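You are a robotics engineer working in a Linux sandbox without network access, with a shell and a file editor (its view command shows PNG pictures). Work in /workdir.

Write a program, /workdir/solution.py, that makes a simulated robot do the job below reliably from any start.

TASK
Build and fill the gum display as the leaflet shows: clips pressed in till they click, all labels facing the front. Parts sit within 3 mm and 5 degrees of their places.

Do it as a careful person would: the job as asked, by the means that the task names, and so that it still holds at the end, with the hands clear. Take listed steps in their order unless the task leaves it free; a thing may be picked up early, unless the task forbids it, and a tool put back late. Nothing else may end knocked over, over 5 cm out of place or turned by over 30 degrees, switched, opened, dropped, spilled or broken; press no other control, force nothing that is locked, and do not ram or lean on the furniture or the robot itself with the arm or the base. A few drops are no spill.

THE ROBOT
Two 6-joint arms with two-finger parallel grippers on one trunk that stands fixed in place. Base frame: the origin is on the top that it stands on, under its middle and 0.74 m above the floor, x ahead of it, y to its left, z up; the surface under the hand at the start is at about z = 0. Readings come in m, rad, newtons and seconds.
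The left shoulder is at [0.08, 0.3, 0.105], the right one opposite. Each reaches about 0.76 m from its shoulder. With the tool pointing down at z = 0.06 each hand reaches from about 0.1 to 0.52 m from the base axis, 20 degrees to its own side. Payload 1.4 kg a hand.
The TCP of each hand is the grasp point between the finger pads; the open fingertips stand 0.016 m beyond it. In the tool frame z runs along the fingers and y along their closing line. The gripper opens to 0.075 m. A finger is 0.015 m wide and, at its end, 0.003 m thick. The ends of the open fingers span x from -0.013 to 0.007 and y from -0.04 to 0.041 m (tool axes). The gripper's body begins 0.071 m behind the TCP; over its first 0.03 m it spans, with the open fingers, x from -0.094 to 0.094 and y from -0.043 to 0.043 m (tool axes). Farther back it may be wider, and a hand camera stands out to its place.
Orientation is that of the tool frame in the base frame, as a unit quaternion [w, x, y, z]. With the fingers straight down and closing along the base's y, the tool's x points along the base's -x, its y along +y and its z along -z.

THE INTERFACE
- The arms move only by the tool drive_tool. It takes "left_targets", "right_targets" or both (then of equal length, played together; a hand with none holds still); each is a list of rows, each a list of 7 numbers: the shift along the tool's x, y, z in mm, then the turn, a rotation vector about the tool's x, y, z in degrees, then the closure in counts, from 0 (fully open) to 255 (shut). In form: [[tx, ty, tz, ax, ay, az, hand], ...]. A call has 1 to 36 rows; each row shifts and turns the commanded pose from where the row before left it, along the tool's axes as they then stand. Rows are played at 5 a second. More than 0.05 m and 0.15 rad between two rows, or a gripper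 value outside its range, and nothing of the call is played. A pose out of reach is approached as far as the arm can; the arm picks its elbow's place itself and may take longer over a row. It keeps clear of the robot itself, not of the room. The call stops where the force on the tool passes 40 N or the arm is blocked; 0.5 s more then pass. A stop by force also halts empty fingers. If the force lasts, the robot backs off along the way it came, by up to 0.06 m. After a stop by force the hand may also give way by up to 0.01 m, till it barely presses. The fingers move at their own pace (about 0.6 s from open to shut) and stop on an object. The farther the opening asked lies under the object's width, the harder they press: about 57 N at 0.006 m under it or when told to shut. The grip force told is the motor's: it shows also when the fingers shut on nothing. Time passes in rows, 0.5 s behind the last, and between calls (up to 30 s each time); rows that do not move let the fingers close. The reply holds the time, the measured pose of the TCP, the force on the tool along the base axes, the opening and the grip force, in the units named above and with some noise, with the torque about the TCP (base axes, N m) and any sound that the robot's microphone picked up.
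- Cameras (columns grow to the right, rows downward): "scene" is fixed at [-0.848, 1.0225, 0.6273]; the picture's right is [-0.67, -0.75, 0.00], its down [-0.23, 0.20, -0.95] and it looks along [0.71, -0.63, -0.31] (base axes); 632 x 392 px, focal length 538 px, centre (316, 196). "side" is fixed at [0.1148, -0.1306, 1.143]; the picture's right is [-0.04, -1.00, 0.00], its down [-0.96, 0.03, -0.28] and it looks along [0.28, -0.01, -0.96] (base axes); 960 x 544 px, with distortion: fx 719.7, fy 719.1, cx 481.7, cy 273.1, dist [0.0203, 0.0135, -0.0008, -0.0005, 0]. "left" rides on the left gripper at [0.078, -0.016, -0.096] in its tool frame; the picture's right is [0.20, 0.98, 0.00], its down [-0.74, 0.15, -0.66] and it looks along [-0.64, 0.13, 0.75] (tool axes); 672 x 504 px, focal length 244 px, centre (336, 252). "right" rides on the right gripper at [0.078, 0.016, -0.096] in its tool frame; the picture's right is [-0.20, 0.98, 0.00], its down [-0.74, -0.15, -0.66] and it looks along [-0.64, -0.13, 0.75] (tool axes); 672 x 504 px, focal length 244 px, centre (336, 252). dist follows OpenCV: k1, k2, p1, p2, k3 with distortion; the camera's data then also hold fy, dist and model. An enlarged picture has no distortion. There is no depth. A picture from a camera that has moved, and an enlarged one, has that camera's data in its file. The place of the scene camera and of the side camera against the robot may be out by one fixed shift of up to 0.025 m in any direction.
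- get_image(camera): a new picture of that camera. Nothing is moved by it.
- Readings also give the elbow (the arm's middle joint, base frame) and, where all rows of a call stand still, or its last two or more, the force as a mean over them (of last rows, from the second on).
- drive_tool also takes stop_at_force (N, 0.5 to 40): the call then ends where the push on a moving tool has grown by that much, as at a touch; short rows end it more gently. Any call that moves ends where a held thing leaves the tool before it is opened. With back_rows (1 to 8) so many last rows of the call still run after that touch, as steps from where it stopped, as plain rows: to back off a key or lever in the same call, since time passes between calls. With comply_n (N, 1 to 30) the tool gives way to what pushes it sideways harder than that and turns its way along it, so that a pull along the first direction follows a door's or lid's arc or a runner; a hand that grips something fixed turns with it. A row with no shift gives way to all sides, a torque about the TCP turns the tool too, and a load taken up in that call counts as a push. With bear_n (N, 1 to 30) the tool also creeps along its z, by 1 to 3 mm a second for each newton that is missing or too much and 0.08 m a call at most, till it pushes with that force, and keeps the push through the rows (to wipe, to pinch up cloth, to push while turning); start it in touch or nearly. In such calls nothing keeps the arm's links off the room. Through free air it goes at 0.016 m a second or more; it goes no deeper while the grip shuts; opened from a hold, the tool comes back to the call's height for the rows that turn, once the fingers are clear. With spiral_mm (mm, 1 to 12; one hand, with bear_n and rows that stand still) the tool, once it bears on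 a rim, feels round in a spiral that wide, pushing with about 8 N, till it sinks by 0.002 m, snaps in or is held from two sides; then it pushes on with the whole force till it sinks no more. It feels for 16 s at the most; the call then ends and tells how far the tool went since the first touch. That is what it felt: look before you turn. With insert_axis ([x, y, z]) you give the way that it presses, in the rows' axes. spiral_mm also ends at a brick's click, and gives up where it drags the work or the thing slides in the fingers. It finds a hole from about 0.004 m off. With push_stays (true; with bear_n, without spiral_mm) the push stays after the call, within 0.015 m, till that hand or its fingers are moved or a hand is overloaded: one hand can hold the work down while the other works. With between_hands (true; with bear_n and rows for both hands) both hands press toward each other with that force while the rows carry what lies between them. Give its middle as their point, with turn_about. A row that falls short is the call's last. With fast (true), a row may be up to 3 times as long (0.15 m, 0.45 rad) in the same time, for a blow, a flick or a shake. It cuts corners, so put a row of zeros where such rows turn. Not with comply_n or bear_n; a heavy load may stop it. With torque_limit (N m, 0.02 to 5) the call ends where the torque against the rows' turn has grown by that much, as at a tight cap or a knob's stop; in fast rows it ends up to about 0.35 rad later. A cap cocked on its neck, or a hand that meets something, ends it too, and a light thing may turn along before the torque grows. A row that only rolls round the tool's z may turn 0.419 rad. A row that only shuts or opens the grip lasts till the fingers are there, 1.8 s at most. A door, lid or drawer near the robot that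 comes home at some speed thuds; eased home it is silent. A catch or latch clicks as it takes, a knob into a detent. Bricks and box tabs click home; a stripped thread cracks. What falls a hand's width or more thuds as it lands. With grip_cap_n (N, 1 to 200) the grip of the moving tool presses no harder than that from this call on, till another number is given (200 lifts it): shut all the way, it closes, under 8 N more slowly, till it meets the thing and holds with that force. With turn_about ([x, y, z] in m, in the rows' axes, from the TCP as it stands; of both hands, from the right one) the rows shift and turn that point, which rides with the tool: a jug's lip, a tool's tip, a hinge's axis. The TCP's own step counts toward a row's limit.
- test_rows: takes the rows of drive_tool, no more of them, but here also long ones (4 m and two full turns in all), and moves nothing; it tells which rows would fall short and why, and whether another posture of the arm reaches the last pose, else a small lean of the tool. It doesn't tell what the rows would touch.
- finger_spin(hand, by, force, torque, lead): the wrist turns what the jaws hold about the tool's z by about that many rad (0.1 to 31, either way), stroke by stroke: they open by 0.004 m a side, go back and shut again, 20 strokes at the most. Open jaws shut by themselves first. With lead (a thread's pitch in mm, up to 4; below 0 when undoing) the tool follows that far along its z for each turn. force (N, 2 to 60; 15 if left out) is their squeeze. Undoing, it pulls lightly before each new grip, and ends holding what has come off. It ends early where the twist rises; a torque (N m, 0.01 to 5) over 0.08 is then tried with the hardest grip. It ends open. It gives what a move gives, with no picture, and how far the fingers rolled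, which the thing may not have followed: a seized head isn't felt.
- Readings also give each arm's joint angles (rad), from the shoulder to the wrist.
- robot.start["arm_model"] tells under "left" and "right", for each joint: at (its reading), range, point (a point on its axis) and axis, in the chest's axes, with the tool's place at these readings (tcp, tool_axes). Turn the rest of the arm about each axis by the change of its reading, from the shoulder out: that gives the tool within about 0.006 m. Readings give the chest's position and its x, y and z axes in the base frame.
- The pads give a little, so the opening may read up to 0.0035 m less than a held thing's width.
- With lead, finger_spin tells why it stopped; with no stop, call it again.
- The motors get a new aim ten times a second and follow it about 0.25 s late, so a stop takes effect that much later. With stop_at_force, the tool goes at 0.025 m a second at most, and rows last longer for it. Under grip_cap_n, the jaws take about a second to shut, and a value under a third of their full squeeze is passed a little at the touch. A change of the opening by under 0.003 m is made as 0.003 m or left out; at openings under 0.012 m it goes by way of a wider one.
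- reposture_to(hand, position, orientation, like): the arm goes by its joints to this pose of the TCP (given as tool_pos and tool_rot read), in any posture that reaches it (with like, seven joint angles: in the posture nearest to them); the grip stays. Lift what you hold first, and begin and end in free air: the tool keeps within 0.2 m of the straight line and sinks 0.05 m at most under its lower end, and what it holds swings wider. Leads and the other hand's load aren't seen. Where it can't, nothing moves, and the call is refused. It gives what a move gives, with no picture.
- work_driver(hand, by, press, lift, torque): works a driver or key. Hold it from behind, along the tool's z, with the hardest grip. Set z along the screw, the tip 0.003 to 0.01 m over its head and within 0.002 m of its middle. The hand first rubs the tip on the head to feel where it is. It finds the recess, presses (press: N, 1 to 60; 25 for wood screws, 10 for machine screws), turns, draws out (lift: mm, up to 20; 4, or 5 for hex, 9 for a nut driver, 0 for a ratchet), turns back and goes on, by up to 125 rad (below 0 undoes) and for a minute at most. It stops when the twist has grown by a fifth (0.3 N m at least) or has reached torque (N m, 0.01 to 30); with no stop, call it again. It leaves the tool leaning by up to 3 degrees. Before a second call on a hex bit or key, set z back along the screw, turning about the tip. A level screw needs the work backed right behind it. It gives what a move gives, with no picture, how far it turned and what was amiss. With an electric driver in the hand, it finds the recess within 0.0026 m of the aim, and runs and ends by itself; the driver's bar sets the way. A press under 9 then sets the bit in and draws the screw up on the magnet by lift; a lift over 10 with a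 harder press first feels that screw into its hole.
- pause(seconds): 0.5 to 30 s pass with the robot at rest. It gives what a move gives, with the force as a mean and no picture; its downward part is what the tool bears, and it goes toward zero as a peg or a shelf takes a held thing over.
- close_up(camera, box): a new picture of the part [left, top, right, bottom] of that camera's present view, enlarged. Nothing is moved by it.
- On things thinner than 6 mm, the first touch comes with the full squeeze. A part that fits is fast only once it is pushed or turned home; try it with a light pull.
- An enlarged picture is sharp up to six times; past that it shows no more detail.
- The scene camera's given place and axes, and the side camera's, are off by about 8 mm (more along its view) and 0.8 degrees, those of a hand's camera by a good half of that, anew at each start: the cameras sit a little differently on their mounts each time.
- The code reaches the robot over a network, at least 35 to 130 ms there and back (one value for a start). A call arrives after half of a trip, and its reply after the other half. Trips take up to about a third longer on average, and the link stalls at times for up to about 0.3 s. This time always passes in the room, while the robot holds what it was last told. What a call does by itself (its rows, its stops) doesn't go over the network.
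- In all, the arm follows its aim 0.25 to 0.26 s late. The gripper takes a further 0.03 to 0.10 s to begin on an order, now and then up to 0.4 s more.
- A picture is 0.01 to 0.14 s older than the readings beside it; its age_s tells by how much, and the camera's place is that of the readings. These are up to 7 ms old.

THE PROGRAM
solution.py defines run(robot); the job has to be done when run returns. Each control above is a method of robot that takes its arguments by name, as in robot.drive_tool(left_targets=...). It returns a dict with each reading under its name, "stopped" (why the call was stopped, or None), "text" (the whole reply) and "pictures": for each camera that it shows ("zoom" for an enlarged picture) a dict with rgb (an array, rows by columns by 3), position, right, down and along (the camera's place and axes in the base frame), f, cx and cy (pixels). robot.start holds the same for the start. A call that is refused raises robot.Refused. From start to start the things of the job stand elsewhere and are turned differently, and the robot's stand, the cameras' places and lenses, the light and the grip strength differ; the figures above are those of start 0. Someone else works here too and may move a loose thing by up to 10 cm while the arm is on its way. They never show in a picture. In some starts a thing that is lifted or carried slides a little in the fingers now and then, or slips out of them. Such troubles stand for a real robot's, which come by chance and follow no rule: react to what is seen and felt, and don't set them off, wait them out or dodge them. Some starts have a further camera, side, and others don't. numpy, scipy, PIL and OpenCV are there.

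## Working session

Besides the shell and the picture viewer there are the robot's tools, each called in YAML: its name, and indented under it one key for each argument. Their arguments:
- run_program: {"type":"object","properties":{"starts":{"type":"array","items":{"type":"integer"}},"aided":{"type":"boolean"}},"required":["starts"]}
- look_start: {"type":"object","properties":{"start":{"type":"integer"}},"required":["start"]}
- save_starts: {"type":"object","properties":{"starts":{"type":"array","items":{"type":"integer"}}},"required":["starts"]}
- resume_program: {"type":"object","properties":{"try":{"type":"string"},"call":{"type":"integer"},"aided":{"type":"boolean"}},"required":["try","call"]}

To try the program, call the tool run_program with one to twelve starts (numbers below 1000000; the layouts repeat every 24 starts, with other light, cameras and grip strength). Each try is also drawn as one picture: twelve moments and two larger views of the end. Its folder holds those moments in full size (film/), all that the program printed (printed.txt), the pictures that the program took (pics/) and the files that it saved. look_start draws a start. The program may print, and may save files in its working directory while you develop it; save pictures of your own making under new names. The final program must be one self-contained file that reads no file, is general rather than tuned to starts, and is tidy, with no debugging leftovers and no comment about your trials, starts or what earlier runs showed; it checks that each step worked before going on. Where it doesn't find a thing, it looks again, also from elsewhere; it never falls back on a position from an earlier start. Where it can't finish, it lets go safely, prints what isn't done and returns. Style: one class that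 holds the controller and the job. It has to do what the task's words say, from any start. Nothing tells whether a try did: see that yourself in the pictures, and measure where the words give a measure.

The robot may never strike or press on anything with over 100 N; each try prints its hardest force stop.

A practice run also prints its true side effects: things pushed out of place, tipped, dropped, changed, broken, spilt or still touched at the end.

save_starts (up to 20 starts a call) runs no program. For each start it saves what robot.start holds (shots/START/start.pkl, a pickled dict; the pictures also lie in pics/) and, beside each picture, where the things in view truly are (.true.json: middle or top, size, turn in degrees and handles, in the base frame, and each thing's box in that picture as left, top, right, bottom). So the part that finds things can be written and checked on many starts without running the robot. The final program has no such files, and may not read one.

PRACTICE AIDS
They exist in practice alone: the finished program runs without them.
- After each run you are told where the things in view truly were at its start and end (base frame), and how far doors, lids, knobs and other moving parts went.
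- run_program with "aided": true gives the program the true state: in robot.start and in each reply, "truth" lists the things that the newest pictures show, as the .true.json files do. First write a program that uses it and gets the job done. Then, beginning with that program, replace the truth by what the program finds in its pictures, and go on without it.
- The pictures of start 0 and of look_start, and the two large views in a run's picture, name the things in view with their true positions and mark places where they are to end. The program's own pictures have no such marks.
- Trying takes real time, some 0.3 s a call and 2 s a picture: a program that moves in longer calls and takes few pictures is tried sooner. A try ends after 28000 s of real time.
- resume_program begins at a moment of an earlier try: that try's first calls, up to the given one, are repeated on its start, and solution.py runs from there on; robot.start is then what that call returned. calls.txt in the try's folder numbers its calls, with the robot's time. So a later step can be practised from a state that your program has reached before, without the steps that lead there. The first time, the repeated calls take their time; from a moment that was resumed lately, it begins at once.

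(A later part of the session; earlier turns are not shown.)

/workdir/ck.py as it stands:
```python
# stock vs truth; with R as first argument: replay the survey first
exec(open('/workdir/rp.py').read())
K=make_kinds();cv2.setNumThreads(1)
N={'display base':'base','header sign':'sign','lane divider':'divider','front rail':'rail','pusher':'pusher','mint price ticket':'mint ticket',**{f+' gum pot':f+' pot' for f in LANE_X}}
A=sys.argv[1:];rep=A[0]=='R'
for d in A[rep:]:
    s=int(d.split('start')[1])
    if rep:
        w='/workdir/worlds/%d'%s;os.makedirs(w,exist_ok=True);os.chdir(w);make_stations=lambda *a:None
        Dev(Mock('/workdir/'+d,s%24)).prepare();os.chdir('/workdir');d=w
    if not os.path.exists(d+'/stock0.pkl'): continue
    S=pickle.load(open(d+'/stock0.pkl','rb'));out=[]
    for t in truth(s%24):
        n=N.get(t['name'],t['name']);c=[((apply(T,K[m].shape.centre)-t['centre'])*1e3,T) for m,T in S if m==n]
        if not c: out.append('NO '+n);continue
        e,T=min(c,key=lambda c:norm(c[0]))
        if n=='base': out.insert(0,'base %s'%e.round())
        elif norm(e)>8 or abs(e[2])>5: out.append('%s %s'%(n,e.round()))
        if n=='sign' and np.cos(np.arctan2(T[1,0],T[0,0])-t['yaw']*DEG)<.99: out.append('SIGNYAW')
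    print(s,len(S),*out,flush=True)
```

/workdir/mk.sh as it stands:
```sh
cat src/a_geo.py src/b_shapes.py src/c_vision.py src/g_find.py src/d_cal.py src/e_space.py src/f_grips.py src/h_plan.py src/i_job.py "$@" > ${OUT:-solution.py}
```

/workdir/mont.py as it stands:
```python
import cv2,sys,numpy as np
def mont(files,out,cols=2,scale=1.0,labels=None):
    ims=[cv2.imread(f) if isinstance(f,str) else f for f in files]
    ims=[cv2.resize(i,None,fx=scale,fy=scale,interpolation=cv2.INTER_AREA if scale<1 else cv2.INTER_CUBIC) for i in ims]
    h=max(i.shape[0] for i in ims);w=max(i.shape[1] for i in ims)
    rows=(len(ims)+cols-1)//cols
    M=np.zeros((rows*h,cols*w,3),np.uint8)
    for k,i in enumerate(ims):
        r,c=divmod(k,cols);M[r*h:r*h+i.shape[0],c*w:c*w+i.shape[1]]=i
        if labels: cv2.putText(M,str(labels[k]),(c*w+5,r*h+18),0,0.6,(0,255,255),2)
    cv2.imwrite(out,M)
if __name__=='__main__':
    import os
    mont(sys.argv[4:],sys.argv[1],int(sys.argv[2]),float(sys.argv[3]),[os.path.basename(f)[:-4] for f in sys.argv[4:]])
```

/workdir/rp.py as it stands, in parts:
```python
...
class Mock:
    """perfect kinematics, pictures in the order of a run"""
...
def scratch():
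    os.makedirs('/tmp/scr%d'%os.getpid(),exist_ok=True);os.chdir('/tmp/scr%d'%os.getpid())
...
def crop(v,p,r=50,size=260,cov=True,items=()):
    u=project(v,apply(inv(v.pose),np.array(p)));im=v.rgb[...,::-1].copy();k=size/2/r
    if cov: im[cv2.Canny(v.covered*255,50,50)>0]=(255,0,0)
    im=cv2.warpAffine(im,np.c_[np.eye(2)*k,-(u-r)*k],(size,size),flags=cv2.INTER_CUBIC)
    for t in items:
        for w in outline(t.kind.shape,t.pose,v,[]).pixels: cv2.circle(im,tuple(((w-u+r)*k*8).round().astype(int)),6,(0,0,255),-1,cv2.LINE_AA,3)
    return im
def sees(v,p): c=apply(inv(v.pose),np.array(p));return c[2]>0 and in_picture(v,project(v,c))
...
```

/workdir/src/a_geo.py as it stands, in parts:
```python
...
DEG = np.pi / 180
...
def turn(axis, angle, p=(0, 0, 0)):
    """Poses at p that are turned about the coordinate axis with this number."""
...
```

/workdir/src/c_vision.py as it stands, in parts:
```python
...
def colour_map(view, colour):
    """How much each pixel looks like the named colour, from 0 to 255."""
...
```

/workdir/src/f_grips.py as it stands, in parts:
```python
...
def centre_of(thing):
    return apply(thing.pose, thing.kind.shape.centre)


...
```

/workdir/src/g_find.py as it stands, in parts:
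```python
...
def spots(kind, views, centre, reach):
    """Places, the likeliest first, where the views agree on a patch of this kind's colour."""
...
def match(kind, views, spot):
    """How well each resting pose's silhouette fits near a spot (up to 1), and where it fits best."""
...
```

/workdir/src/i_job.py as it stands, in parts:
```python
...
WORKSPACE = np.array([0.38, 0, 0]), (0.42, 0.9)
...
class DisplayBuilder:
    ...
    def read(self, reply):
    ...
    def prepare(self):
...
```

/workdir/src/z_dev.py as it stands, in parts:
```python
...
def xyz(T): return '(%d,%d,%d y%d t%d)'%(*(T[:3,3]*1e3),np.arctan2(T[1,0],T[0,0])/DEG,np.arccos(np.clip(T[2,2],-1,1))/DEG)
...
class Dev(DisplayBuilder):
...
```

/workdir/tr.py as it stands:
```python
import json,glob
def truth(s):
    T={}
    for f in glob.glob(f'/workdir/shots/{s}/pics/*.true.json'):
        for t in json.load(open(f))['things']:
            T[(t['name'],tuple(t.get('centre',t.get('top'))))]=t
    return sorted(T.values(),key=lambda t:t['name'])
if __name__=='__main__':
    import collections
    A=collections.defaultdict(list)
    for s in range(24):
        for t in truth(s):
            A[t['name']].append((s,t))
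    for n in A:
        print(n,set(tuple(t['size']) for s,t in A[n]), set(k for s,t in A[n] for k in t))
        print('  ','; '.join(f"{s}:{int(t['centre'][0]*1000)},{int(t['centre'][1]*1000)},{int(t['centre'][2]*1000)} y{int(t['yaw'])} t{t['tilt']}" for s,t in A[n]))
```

run_program:
  starts: [1,2,3,4,5,6,7,8,9,10,11]

```text
start 1: the program ran to its end; ended at 121 s after 61 calls; force stops 0; side effects: none; picture: runs/021_start1/film.png
truly, at the start (base frame, m): display base middle [0.353, -0.088, 0.019], turned -73.0 degrees; mint gum pot middle [0.478, -0.622, 0.038], turned 120.0 degrees; mint gum pot middle [0.188, -0.253, 0.038], turned -163.0 degrees; strawberry gum pot middle [0.129, -0.398, 0.038], turned -147.0 degrees; strawberry gum pot middle [0.415, -0.316, 0.038], turned 36.0 degrees; lemon gum pot middle [0.331, -0.331, 0.038], turned 177.0 degrees; lemon gum pot middle [0.301, -0.582, 0.038], turned -146.0 degrees; header sign middle [0.443, -0.518, 0.089], turned -166.0 degrees; lane divider middle [0.156, -0.172, 0.005], turned 122.0 degrees; lane divider middle [0.253, 0.096, 0.005], turned 105.0 degrees; lane divider middle [0.119, -0.016, 0.005], turned -151.0 degrees; lane divider middle [0.342, 0.382, 0.005], turned 164.0 degrees; front rail middle [0.232, 0.214, 0.005], turned -143.0 degrees; pusher middle [0.448, 0.286, 0.012], turned 95.0 degrees; mint price ticket middle [0.208, -0.347, 0.004], turned -116.0 degrees; pusher middle [0.446, 0.113, 0.012], turned -162.0 degrees
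truly, at the end (base frame, m): display base middle [0.353, -0.088, 0.019], turned -73.0 degrees; mint gum pot middle [0.478, -0.622, 0.038], turned 120.0 degrees; mint gum pot middle [0.188, -0.253, 0.038], turned -163.0 degrees; strawberry gum pot middle [0.129, -0.398, 0.038], turned -147.0 degrees; strawberry gum pot middle [0.415, -0.316, 0.038], turned 36.0 degrees; lemon gum pot middle [0.331, -0.331, 0.038], turned 177.0 degrees; lemon gum pot middle [0.301, -0.582, 0.038], turned -146.0 degrees; header sign middle [0.443, -0.518, 0.089], turned -166.0 degrees; lane divider middle [0.156, -0.172, 0.005], turned 122.0 degrees; lane divider middle [0.253, 0.096, 0.005], turned 105.0 degrees; lane divider middle [0.119, -0.016, 0.005], turned -151.0 degrees; lane divider middle [0.342, 0.382, 0.005], turned 164.0 degrees; front rail middle [0.232, 0.214, 0.005], turned -143.0 degrees; pusher middle [0.448, 0.286, 0.012], turned 95.0 degrees; mint price ticket middle [0.208, -0.347, 0.004], turned -116.0 degrees; pusher middle [0.446, 0.113, 0.012], turned -162.0 degrees

start 2: the program ran to its end; ended at 114 s after 61 calls; force stops 0; side effects: none; picture: runs/021_start2/film.png
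truly, at the start (base frame, m): display base middle [0.415, 0.197, 0.019], turned 2.0 degrees; mint gum pot middle [0.401, -0.014, 0.038], turned -54.0 degrees; mint gum pot middle [0.163, 0.283, 0.038], turned 153.0 degrees; strawberry gum pot middle [0.207, 0.062, 0.038], turned 5.0 degrees; strawberry gum pot middle [0.277, -0.027, 0.038], turned -127.0 degrees; lemon gum pot middle [0.484, -0.019, 0.038], turned -96.0 degrees; lemon gum pot middle [0.269, -0.278, 0.038], turned -33.0 degrees; header sign middle [0.296, -0.181, 0.089], turned 165.0 degrees; lane divider middle [0.465, 0.397, 0.005], turned -133.0 degrees; lane divider middle [0.33, 0.464, 0.005], turned 55.0 degrees; lane divider middle [0.694, 0.428, 0.005], turned -25.0 degrees; lane divider middle [0.314, 0.582, 0.005], turned -109.0 degrees; front rail middle [0.455, 0.702, 0.005], turned -82.0 degrees; pusher middle [0.638, 0.62, 0.012], turned -26.0 degrees; mint price ticket middle [0.136, 0.003, 0.004], turned -80.0 degrees; pusher middle [0.455, 0.557, 0.012], turned 80.0 degrees
truly, at the end (base frame, m): display base middle [0.415, 0.197, 0.019], turned 2.0 degrees; mint gum pot middle [0.401, -0.014, 0.038], turned -54.0 degrees; mint gum pot middle [0.163, 0.283, 0.038], turned 153.0 degrees; strawberry gum pot middle [0.207, 0.062, 0.038], turned 5.0 degrees; strawberry gum pot middle [0.277, -0.027, 0.038], turned -127.0 degrees; lemon gum pot middle [0.484, -0.019, 0.038], turned -96.0 degrees; lemon gum pot middle [0.269, -0.278, 0.038], turned -33.0 degrees; header sign middle [0.296, -0.181, 0.089], turned 165.0 degrees; lane divider middle [0.465, 0.397, 0.005], turned -133.0 degrees; lane divider middle [0.33, 0.464, 0.005], turned 55.0 degrees; lane divider middle [0.694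, 0.428, 0.005], turned -25.0 degrees; lane divider middle [0.314, 0.582, 0.005], turned -109.0 degrees; front rail middle [0.455, 0.702, 0.005], turned -82.0 degrees; pusher middle [0.638, 0.62, 0.012], turned -26.0 degrees; mint price ticket middle [0.136, 0.003, 0.004], turned -80.0 degrees; pusher middle [0.455, 0.557, 0.012], turned 80.0 degrees

start 3: the program ran to its end; ended at 121 s after 61 calls; force stops 0; side effects: none; picture: runs/021_start3/film.png
truly, at the start (base frame, m): display base middle [0.41, -0.138, 0.019], turned -100.0 degrees; mint gum pot middle [0.404, -0.408, 0.038], turned 83.0 degrees; mint gum pot middle [0.312, -0.443, 0.038], turned -135.0 degrees; strawberry gum pot middle [0.14, -0.416, 0.038], turned -144.0 degrees; strawberry gum pot middle [0.495, -0.454, 0.038], turned 49.0 degrees; lemon gum pot middle [0.154, -0.6, 0.038], turned -68.0 degrees; lemon gum pot middle [0.037, -0.487, 0.038], turned 0.0 degrees; header sign middle [0.285, -0.539, 0.089], turned 172.0 degrees; lane divider middle [0.163, -0.074, 0.005], turned 108.0 degrees; lane divider middle [0.36, 0.38, 0.005], turned -79.0 degrees; lane divider middle [0.288, 0.305, 0.005], turned -97.0 degrees; lane divider middle [0.275, 0.195, 0.005], turned -176.0 degrees; front rail middle [0.44, 0.2, 0.005], turned 83.0 degrees; pusher middle [0.431, 0.039, 0.012], turned 123.0 degrees; mint price ticket middle [0.392, -0.629, 0.004], turned 36.0 degrees; pusher middle [0.25, 0.046, 0.012], turned -39.0 degrees
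truly, at the end (base frame, m): display base middle [0.41, -0.138, 0.019], turned -100.0 degrees; mint gum pot middle [0.404, -0.408, 0.038], turned 83.0 degrees; mint gum pot middle [0.312, -0.443, 0.038], turned -135.0 degrees; strawberry gum pot middle [0.14, -0.416, 0.038], turned -144.0 degrees; strawberry gum pot middle [0.495, -0.454, 0.038], turned 49.0 degrees; lemon gum pot middle [0.154, -0.6, 0.038], turned -68.0 degrees; lemon gum pot middle [0.037, -0.487, 0.038], turned 0.0 degrees; header sign middle [0.285, -0.539, 0.089], turned 172.0 degrees; lane divider middle [0.163, -0.074, 0.005], turned 108.0 degrees; lane divider middle [0.36, 0.38, 0.005], turned -79.0 degrees; lane divider middle [0.288, 0.305, 0.005], turned -97.0 degrees; lane divider middle [0.275, 0.195, 0.005], turned -176.0 degrees; front rail middle [0.44, 0.2, 0.005], turned 83.0 degrees; pusher middle [0.431, 0.039, 0.012], turned 123.0 degrees; mint price ticket middle [0.392, -0.629, 0.004], turned 36.0 degrees; pusher middle [0.25, 0.046, 0.012], turned -39.0 degrees

start 4: the program ran to its end; ended at 115 s after 61 calls; force stops 0; side effects: none; picture: runs/021_start4/film.png
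truly, at the start (base frame, m): display base middle [0.303, 0.258, 0.019], turned -6.0 degrees; mint gum pot middle [0.299, 0.07, 0.038], turned -122.0 degrees; mint gum pot middle [0.286, -0.28, 0.038], turned -122.0 degrees; strawberry gum pot middle [0.388, 0.022, 0.038], turned -12.0 degrees; strawberry gum pot middle [0.5, 0.123, 0.038], turned -86.0 degrees; lemon gum pot middle [0.447, -0.057, 0.038], turned 155.0 degrees; lemon gum pot middle [0.529, -0.122, 0.038], turned 52.0 degrees; header sign middle [0.328, -0.2, 0.089], turned 173.0 degrees; lane divider middle [0.516, 0.304, 0.005], turned -153.0 degrees; lane divider middle [0.356, 0.456, 0.005], turned -36.0 degrees; lane divider middle [0.221, 0.464, 0.005], turned 143.0 degrees; lane divider middle [0.342, 0.565, 0.005], turned -89.0 degrees; front rail middle [0.502, 0.696, 0.005], turned -2.0 degrees; pusher middle [0.615, 0.423, 0.012], turned 102.0 degrees; mint price ticket middle [0.132, -0.16, 0.004], turned -94.0 degrees; pusher middle [0.477, 0.522, 0.012], turned 124.0 degrees
truly, at the end (base frame, m): display base middle [0.303, 0.258, 0.019], turned -6.0 degrees; mint gum pot middle [0.299, 0.07, 0.038], turned -122.0 degrees; mint gum pot middle [0.286, -0.28, 0.038], turned -122.0 degrees; strawberry gum pot middle [0.388, 0.022, 0.038], turned -12.0 degrees; strawberry gum pot middle [0.5, 0.123, 0.038], turned -86.0 degrees; lemon gum pot middle [0.447, -0.057, 0.038], turned 155.0 degrees; lemon gum pot middle [0.529, -0.122, 0.038], turned 52.0 degrees; header sign middle [0.328, -0.2, 0.089], turned 173.0 degrees; lane divider middle [0.516, 0.304, 0.005], turned -153.0 degrees; lane divider middle [0.356, 0.456, 0.005], turned -36.0 degrees; lane divider middle [0.221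, 0.464, 0.005], turned 143.0 degrees; lane divider middle [0.342, 0.565, 0.005], turned -89.0 degrees; front rail middle [0.502, 0.696, 0.005], turned -2.0 degrees; pusher middle [0.615, 0.423, 0.012], turned 102.0 degrees; mint price ticket middle [0.132, -0.16, 0.004], turned -94.0 degrees; pusher middle [0.477, 0.522, 0.012], turned 124.0 degrees

start 5: the program ran to its end; ended at 118 s after 61 calls; force stops 0; side effects: none; picture: runs/021_start5/film.png
truly, at the start (base frame, m): display base middle [0.364, -0.213, 0.019], turned 2.0 degrees; mint gum pot middle [0.325, -0.485, 0.038], turned 125.0 degrees; mint gum pot middle [0.198, -0.288, 0.038], turned 167.0 degrees; strawberry gum pot middle [0.278, -0.398, 0.038], turned -164.0 degrees; strawberry gum pot middle [0.206, -0.678, 0.038], turned -51.0 degrees; lemon gum pot middle [0.169, -0.49, 0.038], turned -167.0 degrees; lemon gum pot middle [0.48, -0.376, 0.038], turned -90.0 degrees; header sign middle [0.357, -0.633, 0.089], turned -179.0 degrees; lane divider middle [0.449, 0.303, 0.005], turned -90.0 degrees; lane divider middle [0.159, -0.193, 0.005], turned -50.0 degrees; lane divider middle [0.486, 0.13, 0.005], turned 3.0 degrees; lane divider middle [0.232, -0.016, 0.005], turned -6.0 degrees; front rail middle [0.273, 0.188, 0.013], turned -1.0 degrees; pusher middle [0.135, -0.092, 0.012], turned -13.0 degrees; mint price ticket middle [0.201, -0.417, 0.004], turned -78.0 degrees; pusher middle [0.414, -0.029, 0.012], turned -98.0 degrees
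truly, at the end (base frame, m): display base middle [0.364, -0.213, 0.019], turned 2.0 degrees; mint gum pot middle [0.325, -0.485, 0.038], turned 125.0 degrees; mint gum pot middle [0.198, -0.288, 0.038], turned 167.0 degrees; strawberry gum pot middle [0.278, -0.398, 0.038], turned -164.0 degrees; strawberry gum pot middle [0.206, -0.678, 0.038], turned -51.0 degrees; lemon gum pot middle [0.169, -0.49, 0.038], turned -167.0 degrees; lemon gum pot middle [0.48, -0.376, 0.038], turned -90.0 degrees; header sign middle [0.357, -0.633, 0.089], turned -179.0 degrees; lane divider middle [0.449, 0.303, 0.005], turned -90.0 degrees; lane divider middle [0.159, -0.193, 0.005], turned -50.0 degrees; lane divider middle [0.486, 0.13, 0.005], turned 3.0 degrees; lane divider middle [0.232, -0.016, 0.005], turned -6.0 degrees; front rail middle [0.273, 0.188, 0.013], turned -1.0 degrees; pusher middle [0.135, -0.092, 0.012], turned -13.0 degrees; mint price ticket middle [0.201, -0.417, 0.004], turned -78.0 degrees; pusher middle [0.414, -0.029, 0.012], turned -98.0 degrees

start 6: the program ran to its end; ended at 114 s after 61 calls; force stops 0; side effects: none; picture: runs/021_start6/film.png
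truly, at the start (base frame, m): display base middle [0.408, -0.232, 0.019], turned -87.0 degrees; mint gum pot middle [0.293, -0.602, 0.038], turned 76.0 degrees; mint gum pot middle [0.324, -0.45, 0.038], turned 35.0 degrees; strawberry gum pot middle [0.324, -0.744, 0.038], turned 4.0 degrees; strawberry gum pot middle [0.196, -0.547, 0.038], turned 128.0 degrees; lemon gum pot middle [0.442, -0.451, 0.038], turned -89.0 degrees; lemon gum pot middle [0.537, -0.714, 0.038], turned 90.0 degrees; header sign middle [0.39, -0.667, 0.089], turned -174.0 degrees; lane divider middle [0.222, -0.327, 0.005], turned 128.0 degrees; lane divider middle [0.382, 0.203, 0.005], turned 96.0 degrees; lane divider middle [0.221, -0.195, 0.005], turned -155.0 degrees; lane divider middle [0.366, 0.019, 0.005], turned -84.0 degrees; front rail middle [0.11, 0.029, 0.005], turned -66.0 degrees; pusher middle [0.502, 0.063, 0.012], turned 173.0 degrees; mint price ticket middle [0.233, -0.434, 0.004], turned 101.0 degrees; pusher middle [0.379, -0.037, 0.012], turned 108.0 degrees
truly, at the end (base frame, m): display base middle [0.408, -0.232, 0.019], turned -87.0 degrees; mint gum pot middle [0.293, -0.602, 0.038], turned 76.0 degrees; mint gum pot middle [0.324, -0.45, 0.038], turned 35.0 degrees; strawberry gum pot middle [0.324, -0.744, 0.038], turned 4.0 degrees; strawberry gum pot middle [0.196, -0.547, 0.038], turned 128.0 degrees; lemon gum pot middle [0.442, -0.451, 0.038], turned -89.0 degrees; lemon gum pot middle [0.537, -0.714, 0.038], turned 90.0 degrees; header sign middle [0.39, -0.667, 0.089], turned -174.0 degrees; lane divider middle [0.222, -0.327, 0.005], turned 128.0 degrees; lane divider middle [0.382, 0.203, 0.005], turned 96.0 degrees; lane divider middle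 [0.221, -0.195, 0.005], turned -155.0 degrees; lane divider middle [0.366, 0.019, 0.005], turned -84.0 degrees; front rail middle [0.11, 0.029, 0.005], turned -66.0 degrees; pusher middle [0.502, 0.063, 0.012], turned 173.0 degrees; mint price ticket middle [0.233, -0.434, 0.004], turned 101.0 degrees; pusher middle [0.379, -0.037, 0.012], turned 108.0 degrees

start 7: the program ran to its end; ended at 120 s after 61 calls; force stops 0; side effects: none; picture: runs/021_start7/film.png
truly, at the start (base frame, m): display base middle [0.402, -0.284, 0.019], turned -88.0 degrees; mint gum pot middle [0.27, -0.609, 0.038], turned -130.0 degrees; mint gum pot middle [0.302, -0.48, 0.038], turned 106.0 degrees; strawberry gum pot middle [0.463, -0.741, 0.038], turned 4.0 degrees; strawberry gum pot middle [0.438, -0.509, 0.038], turned -173.0 degrees; lemon gum pot middle [0.239, -0.407, 0.038], turned 114.0 degrees; lemon gum pot middle [0.098, -0.551, 0.038], turned -97.0 degrees; header sign middle [0.394, -0.659, 0.089], turned -177.0 degrees; lane divider middle [0.326, -0.046, 0.005], turned -18.0 degrees; lane divider middle [0.117, -0.029, 0.005], turned -147.0 degrees; lane divider middle [0.147, -0.258, 0.005], turned -169.0 degrees; lane divider middle [0.384, 0.071, 0.005], turned -92.0 degrees; front rail middle [0.422, 0.171, 0.005], turned -4.0 degrees; pusher middle [0.481, -0.04, 0.012], turned -71.0 degrees; mint price ticket middle [0.369, -0.556, 0.004], turned -106.0 degrees; pusher middle [0.127, 0.079, 0.012], turned 73.0 degrees
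truly, at the end (base frame, m): display base middle [0.402, -0.284, 0.019], turned -88.0 degrees; mint gum pot middle [0.27, -0.609, 0.038], turned -130.0 degrees; mint gum pot middle [0.302, -0.48, 0.038], turned 106.0 degrees; strawberry gum pot middle [0.463, -0.741, 0.038], turned 4.0 degrees; strawberry gum pot middle [0.438, -0.509, 0.038], turned -173.0 degrees; lemon gum pot middle [0.239, -0.407, 0.038], turned 114.0 degrees; lemon gum pot middle [0.098, -0.551, 0.038], turned -97.0 degrees; header sign middle [0.394, -0.659, 0.089], turned -177.0 degrees; lane divider middle [0.326, -0.046, 0.005], turned -18.0 degrees; lane divider middle [0.117, -0.029, 0.005], turned -147.0 degrees; lane divider middle [0.147, -0.258, 0.005], turned -169.0 degrees; lane divider middle [0.384, 0.071, 0.005], turned -92.0 degrees; front rail middle [0.422, 0.171, 0.005], turned -4.0 degrees; pusher middle [0.481, -0.04, 0.012], turned -71.0 degrees; mint price ticket middle [0.369, -0.556, 0.004], turned -106.0 degrees; pusher middle [0.127, 0.079, 0.012], turned 73.0 degrees

start 8: the program ran to its end; ended at 121 s after 61 calls; force stops 0; side effects: none; picture: runs/021_start8/film.png
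truly, at the start (base frame, m): display base middle [0.439, -0.235, 0.019], turned -76.0 degrees; mint gum pot middle [0.597, -0.404, 0.038], turned 146.0 degrees; mint gum pot middle [0.18, -0.329, 0.038], turned 44.0 degrees; strawberry gum pot middle [0.275, -0.306, 0.038], turned 125.0 degrees; strawberry gum pot middle [0.382, -0.426, 0.038], turned 114.0 degrees; lemon gum pot middle [0.478, -0.517, 0.038], turned 157.0 degrees; lemon gum pot middle [0.401, -0.532, 0.038], turned -49.0 degrees; header sign middle [0.48, -0.609, 0.089], turned -167.0 degrees; lane divider middle [0.321, 0.303, 0.005], turned 34.0 degrees; lane divider middle [0.164, -0.085, 0.005], turned -154.0 degrees; lane divider middle [0.355, 0.061, 0.005], turned 148.0 degrees; lane divider middle [0.154, -0.221, 0.005], turned 35.0 degrees; front rail middle [0.316, 0.165, 0.005], turned 11.0 degrees; pusher middle [0.414, -0.066, 0.012], turned -9.0 degrees; mint price ticket middle [0.404, -0.732, 0.004], turned 78.0 degrees; pusher middle [0.249, 0.034, 0.012], turned 137.0 degrees
truly, at the end (base frame, m): display base middle [0.439, -0.235, 0.019], turned -76.0 degrees; mint gum pot middle [0.597, -0.404, 0.038], turned 146.0 degrees; mint gum pot middle [0.18, -0.329, 0.038], turned 44.0 degrees; strawberry gum pot middle [0.275, -0.306, 0.038], turned 125.0 degrees; strawberry gum pot middle [0.382, -0.426, 0.038], turned 114.0 degrees; lemon gum pot middle [0.478, -0.517, 0.038], turned 157.0 degrees; lemon gum pot middle [0.401, -0.532, 0.038], turned -49.0 degrees; header sign middle [0.48, -0.609, 0.089], turned -167.0 degrees; lane divider middle [0.321, 0.303, 0.005], turned 34.0 degrees; lane divider middle [0.164, -0.085, 0.005], turned -154.0 degrees; lane divider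 middle [0.355, 0.061, 0.005], turned 148.0 degrees; lane divider middle [0.154, -0.221, 0.005], turned 35.0 degrees; front rail middle [0.316, 0.165, 0.005], turned 11.0 degrees; pusher middle [0.414, -0.066, 0.012], turned -9.0 degrees; mint price ticket middle [0.404, -0.732, 0.004], turned 78.0 degrees; pusher middle [0.249, 0.034, 0.012], turned 137.0 degrees

start 9: the program ran to its end; ended at 108 s after 61 calls; force stops 0; side effects: none; picture: runs/021_start9/film.png
truly, at the start (base frame, m): display base middle [0.271, -0.227, 0.019], turned -9.0 degrees; mint gum pot middle [0.217, -0.714, 0.038], turned -25.0 degrees; mint gum pot middle [0.134, -0.404, 0.038], turned -118.0 degrees; strawberry gum pot middle [0.26, -0.417, 0.038], turned -2.0 degrees; strawberry gum pot middle [0.362, -0.448, 0.038], turned 99.0 degrees; lemon gum pot middle [0.321, -0.725, 0.038], turned 163.0 degrees; lemon gum pot middle [0.04, -0.511, 0.038], turned 63.0 degrees; header sign middle [0.293, -0.627, 0.089], turned 178.0 degrees; lane divider middle [0.449, -0.209, 0.005], turned 176.0 degrees; lane divider middle [0.384, -0.001, 0.005], turned -113.0 degrees; lane divider middle [0.185, 0.04, 0.005], turned 65.0 degrees; lane divider middle [0.39, 0.301, 0.005], turned 119.0 degrees; front rail middle [0.275, 0.153, 0.005], turned 171.0 degrees; pusher middle [0.076, -0.137, 0.012], turned 20.0 degrees; mint price ticket middle [0.443, -0.363, 0.004], turned 54.0 degrees; pusher middle [0.454, -0.084, 0.012], turned -69.0 degrees
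truly, at the end (base frame, m): display base middle [0.271, -0.227, 0.019], turned -9.0 degrees; mint gum pot middle [0.217, -0.714, 0.038], turned -25.0 degrees; mint gum pot middle [0.134, -0.404, 0.038], turned -118.0 degrees; strawberry gum pot middle [0.26, -0.417, 0.038], turned -2.0 degrees; strawberry gum pot middle [0.362, -0.448, 0.038], turned 99.0 degrees; lemon gum pot middle [0.321, -0.725, 0.038], turned 163.0 degrees; lemon gum pot middle [0.04, -0.511, 0.038], turned 63.0 degrees; header sign middle [0.293, -0.627, 0.089], turned 178.0 degrees; lane divider middle [0.449, -0.209, 0.005], turned 176.0 degrees; lane divider middle [0.384, -0.001, 0.005], turned -113.0 degrees; lane divider middle [0.185, 0.04, 0.005], turned 65.0 degrees; lane divider middle [0.39, 0.301, 0.005], turned 119.0 degrees; front rail middle [0.275, 0.153, 0.005], turned 171.0 degrees; pusher middle [0.076, -0.137, 0.012], turned 20.0 degrees; mint price ticket middle [0.443, -0.363, 0.004], turned 54.0 degrees; pusher middle [0.454, -0.084, 0.012], turned -69.0 degrees

start 10: the program ran to its end; ended at 113 s after 61 calls; force stops 0; side effects: none; picture: runs/021_start10/film.png
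truly, at the start (base frame, m): display base middle [0.328, -0.134, 0.019], turned 5.0 degrees; mint gum pot middle [0.442, -0.316, 0.038], turned 3.0 degrees; mint gum pot middle [0.354, -0.3, 0.038], turned -27.0 degrees; strawberry gum pot middle [0.156, -0.296, 0.038], turned 162.0 degrees; strawberry gum pot middle [0.52, -0.341, 0.038], turned -57.0 degrees; lemon gum pot middle [0.257, -0.488, 0.038], turned -58.0 degrees; lemon gum pot middle [0.565, -0.556, 0.038], turned 79.0 degrees; header sign middle [0.408, -0.55, 0.089], turned -175.0 degrees; lane divider middle [0.318, 0.046, 0.005], turned 50.0 degrees; lane divider middle [0.508, 0.222, 0.005], turned 73.0 degrees; lane divider middle [0.284, 0.171, 0.02], turned -82.0 degrees; lane divider middle [0.192, 0.065, 0.005], turned 157.0 degrees; front rail middle [0.269, 0.322, 0.005], turned 25.0 degrees; pusher middle [0.487, 0.112, 0.012], turned -152.0 degrees; mint price ticket middle [0.507, -0.42, 0.004], turned -57.0 degrees; pusher middle [0.494, -0.136, 0.012], turned -101.0 degrees
truly, at the end (base frame, m): display base middle [0.328, -0.134, 0.019], turned 5.0 degrees; mint gum pot middle [0.442, -0.316, 0.038], turned 3.0 degrees; mint gum pot middle [0.354, -0.3, 0.038], turned -27.0 degrees; strawberry gum pot middle [0.156, -0.296, 0.038], turned 162.0 degrees; strawberry gum pot middle [0.52, -0.341, 0.038], turned -57.0 degrees; lemon gum pot middle [0.257, -0.488, 0.038], turned -58.0 degrees; lemon gum pot middle [0.565, -0.556, 0.038], turned 79.0 degrees; header sign middle [0.408, -0.55, 0.089], turned -175.0 degrees; lane divider middle [0.318, 0.046, 0.005], turned 50.0 degrees; lane divider middle [0.508, 0.222, 0.005], turned 73.0 degrees; lane divider middle [0.284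, 0.171, 0.02], turned -82.0 degrees; lane divider middle [0.192, 0.065, 0.005], turned 157.0 degrees; front rail middle [0.269, 0.322, 0.005], turned 25.0 degrees; pusher middle [0.487, 0.112, 0.012], turned -152.0 degrees; mint price ticket middle [0.507, -0.42, 0.004], turned -57.0 degrees; pusher middle [0.494, -0.136, 0.012], turned -101.0 degrees

start 11: the program crashed; ended at 61 s after 39 calls; force stops 0; side effects: none; picture: runs/021_start11/film.png
truly, at the start (base frame, m): display base middle [0.38, -0.093, 0.019], turned -76.0 degrees; mint gum pot middle [0.535, -0.576, 0.038], turned -39.0 degrees; mint gum pot middle [0.42, -0.288, 0.038], turned -134.0 degrees; strawberry gum pot middle [0.31, -0.423, 0.038], turned -81.0 degrees; strawberry gum pot middle [0.123, -0.206, 0.038], turned 19.0 degrees; lemon gum pot middle [0.391, -0.43, 0.038], turned -73.0 degrees; lemon gum pot middle [0.3, -0.337, 0.038], turned -44.0 degrees; header sign middle [0.452, -0.508, 0.089], turned -166.0 degrees; lane divider middle [0.12, 0.171, 0.005], turned 135.0 degrees; lane divider middle [0.421, 0.096, 0.005], turned -88.0 degrees; lane divider middle [0.185, -0.043, 0.005], turned -179.0 degrees; lane divider middle [0.332, 0.267, 0.005], turned -82.0 degrees; front rail middle [0.235, 0.365, 0.005], turned -131.0 degrees; pusher middle [0.501, 0.232, 0.012], turned 2.0 degrees; mint price ticket middle [0.53, -0.317, 0.004], turned 18.0 degrees; pusher middle [0.105, 0.053, 0.012], turned 171.0 degrees
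truly, at the end (base frame, m): display base middle [0.38, -0.093, 0.019], turned -76.0 degrees; mint gum pot middle [0.535, -0.576, 0.038], turned -39.0 degrees; mint gum pot middle [0.42, -0.288, 0.038], turned -134.0 degrees; strawberry gum pot middle [0.31, -0.423, 0.038], turned -81.0 degrees; strawberry gum pot middle [0.123, -0.206, 0.038], turned 19.0 degrees; lemon gum pot middle [0.391, -0.43, 0.038], turned -73.0 degrees; lemon gum pot middle [0.3, -0.337, 0.038], turned -44.0 degrees; header sign middle [0.452, -0.508, 0.089], turned -166.0 degrees; lane divider middle [0.12, 0.171, 0.005], turned 135.0 degrees; lane divider middle [0.421, 0.096, 0.005], turned -88.0 degrees; lane divider middle [0.185, -0.043, 0.005], turned -179.0 degrees; lane divider middle [0.332, 0.267, 0.005], turned -82.0 degrees; front rail middle [0.235, 0.365, 0.005], turned -131.0 degrees; pusher middle [0.501, 0.232, 0.012], turned 2.0 degrees; mint price ticket middle [0.53, -0.317, 0.004], turned 18.0 degrees; pusher middle [0.105, 0.053, 0.012], turned 171.0 degrees
Traceback (most recent call last):
  File "solution.py", line 1916, in run
    s=Dev(robot);s.prepare();s.p('cpu',time.time()-s.t0-s.robot.wait)
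                 ~~~~~~~~~^^
  File "solution.py", line 1813, in prepare
    self.find_base(views)
    ~~~~~~~~~~~~~~^^^^^^^
  File "solution.py", line 1909, in find_base
    try: super().find_base(views)
         ~~~~~~~~~~~~~~~~~^^^^^^^
  File "solution.py", line 1494, in find_base
    self.find_fixtures(views)
    ~~~~~~~~~~~~~~~~~~^^^^^^^
  File "solution.py", line 1545, in find_fixtures
    raise RuntimeError("the sign's holder is not in sight")
RuntimeError: the sign's holder is not in sight
```

```bash
cd /workdir
python ck.py runs/021_start{1,2,3,4,5,6,7,8,9,10} runs/019_start0; for s in 1 2 3 4 5 6 7 8 9 10; do mkdir -p worlds/$s; cp runs/021_start$s/{sight,stock0}.pkl worlds/$s; done; mkdir -p worlds/0; cp runs/019_start0/{sight,stock0}.pkl worlds/0; cut -c1-120 runs/021_start11/log.txt; python mont.py v/a.png 4 0.5 $(ls runs/021_start11/pics/*_right.png | tail -8)
```

```text
1 23 base [0. 0. 0.] rail [-3. -5.  8.]
2 23 base [1. 0. 0.]
3 23 base [0. 0. 0.] rail [1. 6. 8.]
4 23 base [ 1. -1.  0.]
5 23 base [ 0. -1.  0.]
6 23 base [0. 1. 0.] rail [-1.  9.  8.]
7 23 base [ 0. -0.  0.]
8 23 base [1. 0. 0.]
9 23 base [1. 1. 0.]
10 23 base [1. 1. 0.] rail [-4.  2.  8.]
0 23 base [1. 2. 0.]
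26 44s   LAG right [ 0.18 -1.73  2.6  -1.21  0.07  0.12]
39 61s    fit l base q0.72 [   0.7  -18.4  -13.6    0.7    5.1 -175.5] sd [0.2 0.9 1.  0.1 0.1 0.1]
39 61s    fit l base q0.94 [  1.6   2.3  -4.3  -2.6  -1.5 176.9] sd [0.1 0.2 0.4 0.1 0.2 0.1]
39 61s    fit l base q0.94 [ -5.8  -0.3   9.8  -2.2   1.7 176.8] sd [0.2 0.2 0.5 0.2 0.2 0.1]
39 61s    fit l base q0.91 [   4.5    7.9   -5.4   -1.     1.5 -175.6] sd [0.2 0.3 0.6 0.2 0.3 0.1]
39 61s    fit r base q0.56 [   7.5   -3.9  -13.1   -1.8   -8.6 -179.5] sd [0.2 0.5 0.5 0.1 0.1 0.1]
39 61s    fit r base q0.79 [  0.2  16.2 -22.9  -2.6  -3.7 -87.7] sd [0.1 0.2 0.5 0.1 0.2 0.1]
39 61s    fit r base q0.77 [  -6.     0.4   -2.1    4.5   -2.5 -178.1] sd [0.2 0.1 0.4 0.3 0.3 0.1]
39 61s    fit r base q0.79 [  -9.     5.3   11.9    3.1    2.2 -177.9] sd [0.5 0.2 1.3 0.6 0.6 0.2]
39 61s    fit r base q0.72 [   1.1    5.2   -1.5    0.2   -1.2 -178.1] sd [0.2 0.2 0.5 0.4 0.3 0.1]
39 61s    fit r leaflet q0.41 [ 11.2 -26.8   3.7  -0.1  -0.1   2.4] sd [2.1 0.5 1.2 0.4 0.9 0.6]
39 61s    fit r leaflet q0.71 [-41.4 -25.   -2.   -0.8  -0.5   1. ] sd [0.8 0.8 0.6 0.3 0.6 0.2]
39 61s    fit l leaflet q0.57 [-56.8  -3.5   7.7  -0.1   1.4  -2.2] sd [1.  0.8 0.4 0.2 0.5 0.1]
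```

View /workdir/v/a.png

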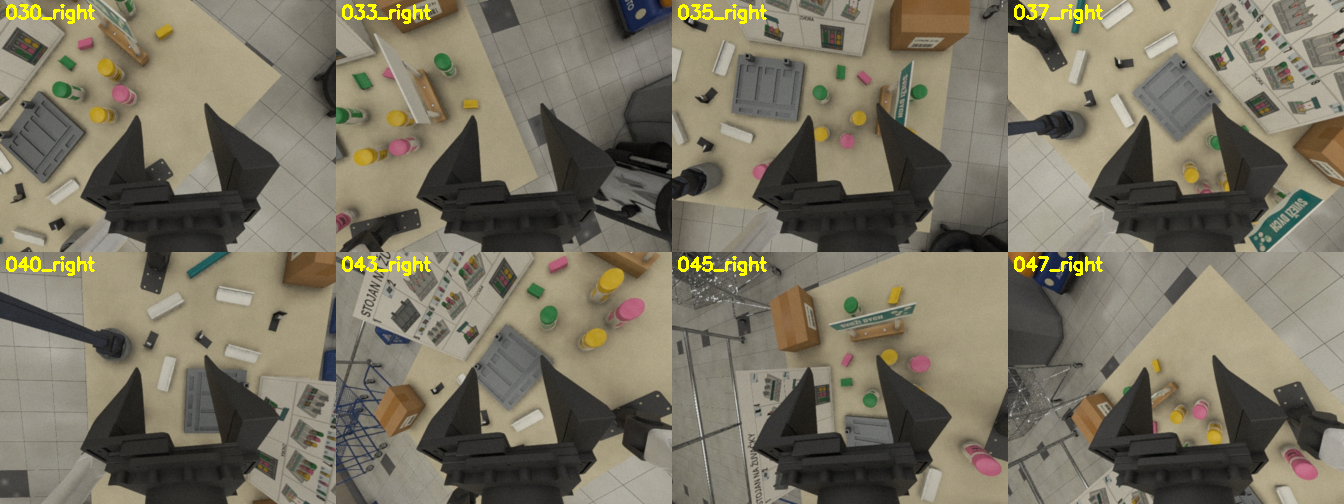

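```bash
cd /workdir && cat > t1.py <<'E'
exec(open('/workdir/rp.py').read())
scratch();D=Dev(Mock('/workdir/runs/021_start11',11));V=[]
f0=D.find_fixtures
def ff(views): V[:]=views;f0(views)
D.find_fixtures=ff
try: D.prepare()
except RuntimeError as e: print(e)
print([(t.kind.name,xyz(t.pose)) for t in D.things],*[a.errors.round(1) for a in D.arms.values()],sep='\n')
k=D.kinds['holder']
for sp in spots(k,V,*WORKSPACE)[:8]:
    sc,P=match(k,V,sp);print(sp,sc.max().round(2),xyz(P[sc.argmax()]))
th=Record(kind=k,pose=turn(2,-166*DEG,[.452,-.508,0]));p=centre_of(th);W=[v for v in V if sees(v,p)][-6:]
a=[crop(v,p,80,220,items=[th]) for v in W]
b=[crop(Record(**{**vars(v),'rgb':np.dstack([colour_map(v,'brown')]*2+[colour_map(v,'other')])}),p,80,220,False) for v in W]
cv2.imwrite('/workdir/v/a.png',np.vstack([np.hstack(a),np.hstack(b)]))
E
python t1.py
```

```text
the sign's holder is not in sight
[('base', '(377,-94,0 y-76 t0)'), ('leaflet', '(567,-143,0 y-73 t0)'), ('carton', '(533,475,0 y97 t0)'), ('carton', '(762,-507,0 y112 t0)')]
[ 0.1  0.7  0.2  0.2 -0.  -1.   0.1  0.   0.  -0.1 -0.3  0.2  0.1 -0.  -0.3 -0.8 -0.1  0.2 -0.   0.7 -0.4  0. ]
[-0.  -0.1 -0.  -0.  -0.   0.  -0.  -0.  -0.   0.  -0.   0.   0.  -0.  -0.  -0.1 -0.   0.   0.  -0.   0.   0. ]
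[ 0.46 -0.52  0.  ] 0.12 (440,-517,0 y14 t0)
[0.49 0.37 0.  ] -0.07 (508,314,0 y0 t0)
[0.46 0.49 0.  ] 0.1 (477,477,0 y105 t0)
[ 0.71 -0.59  0.  ] 0.0 (744,-541,0 y135 t0)
```

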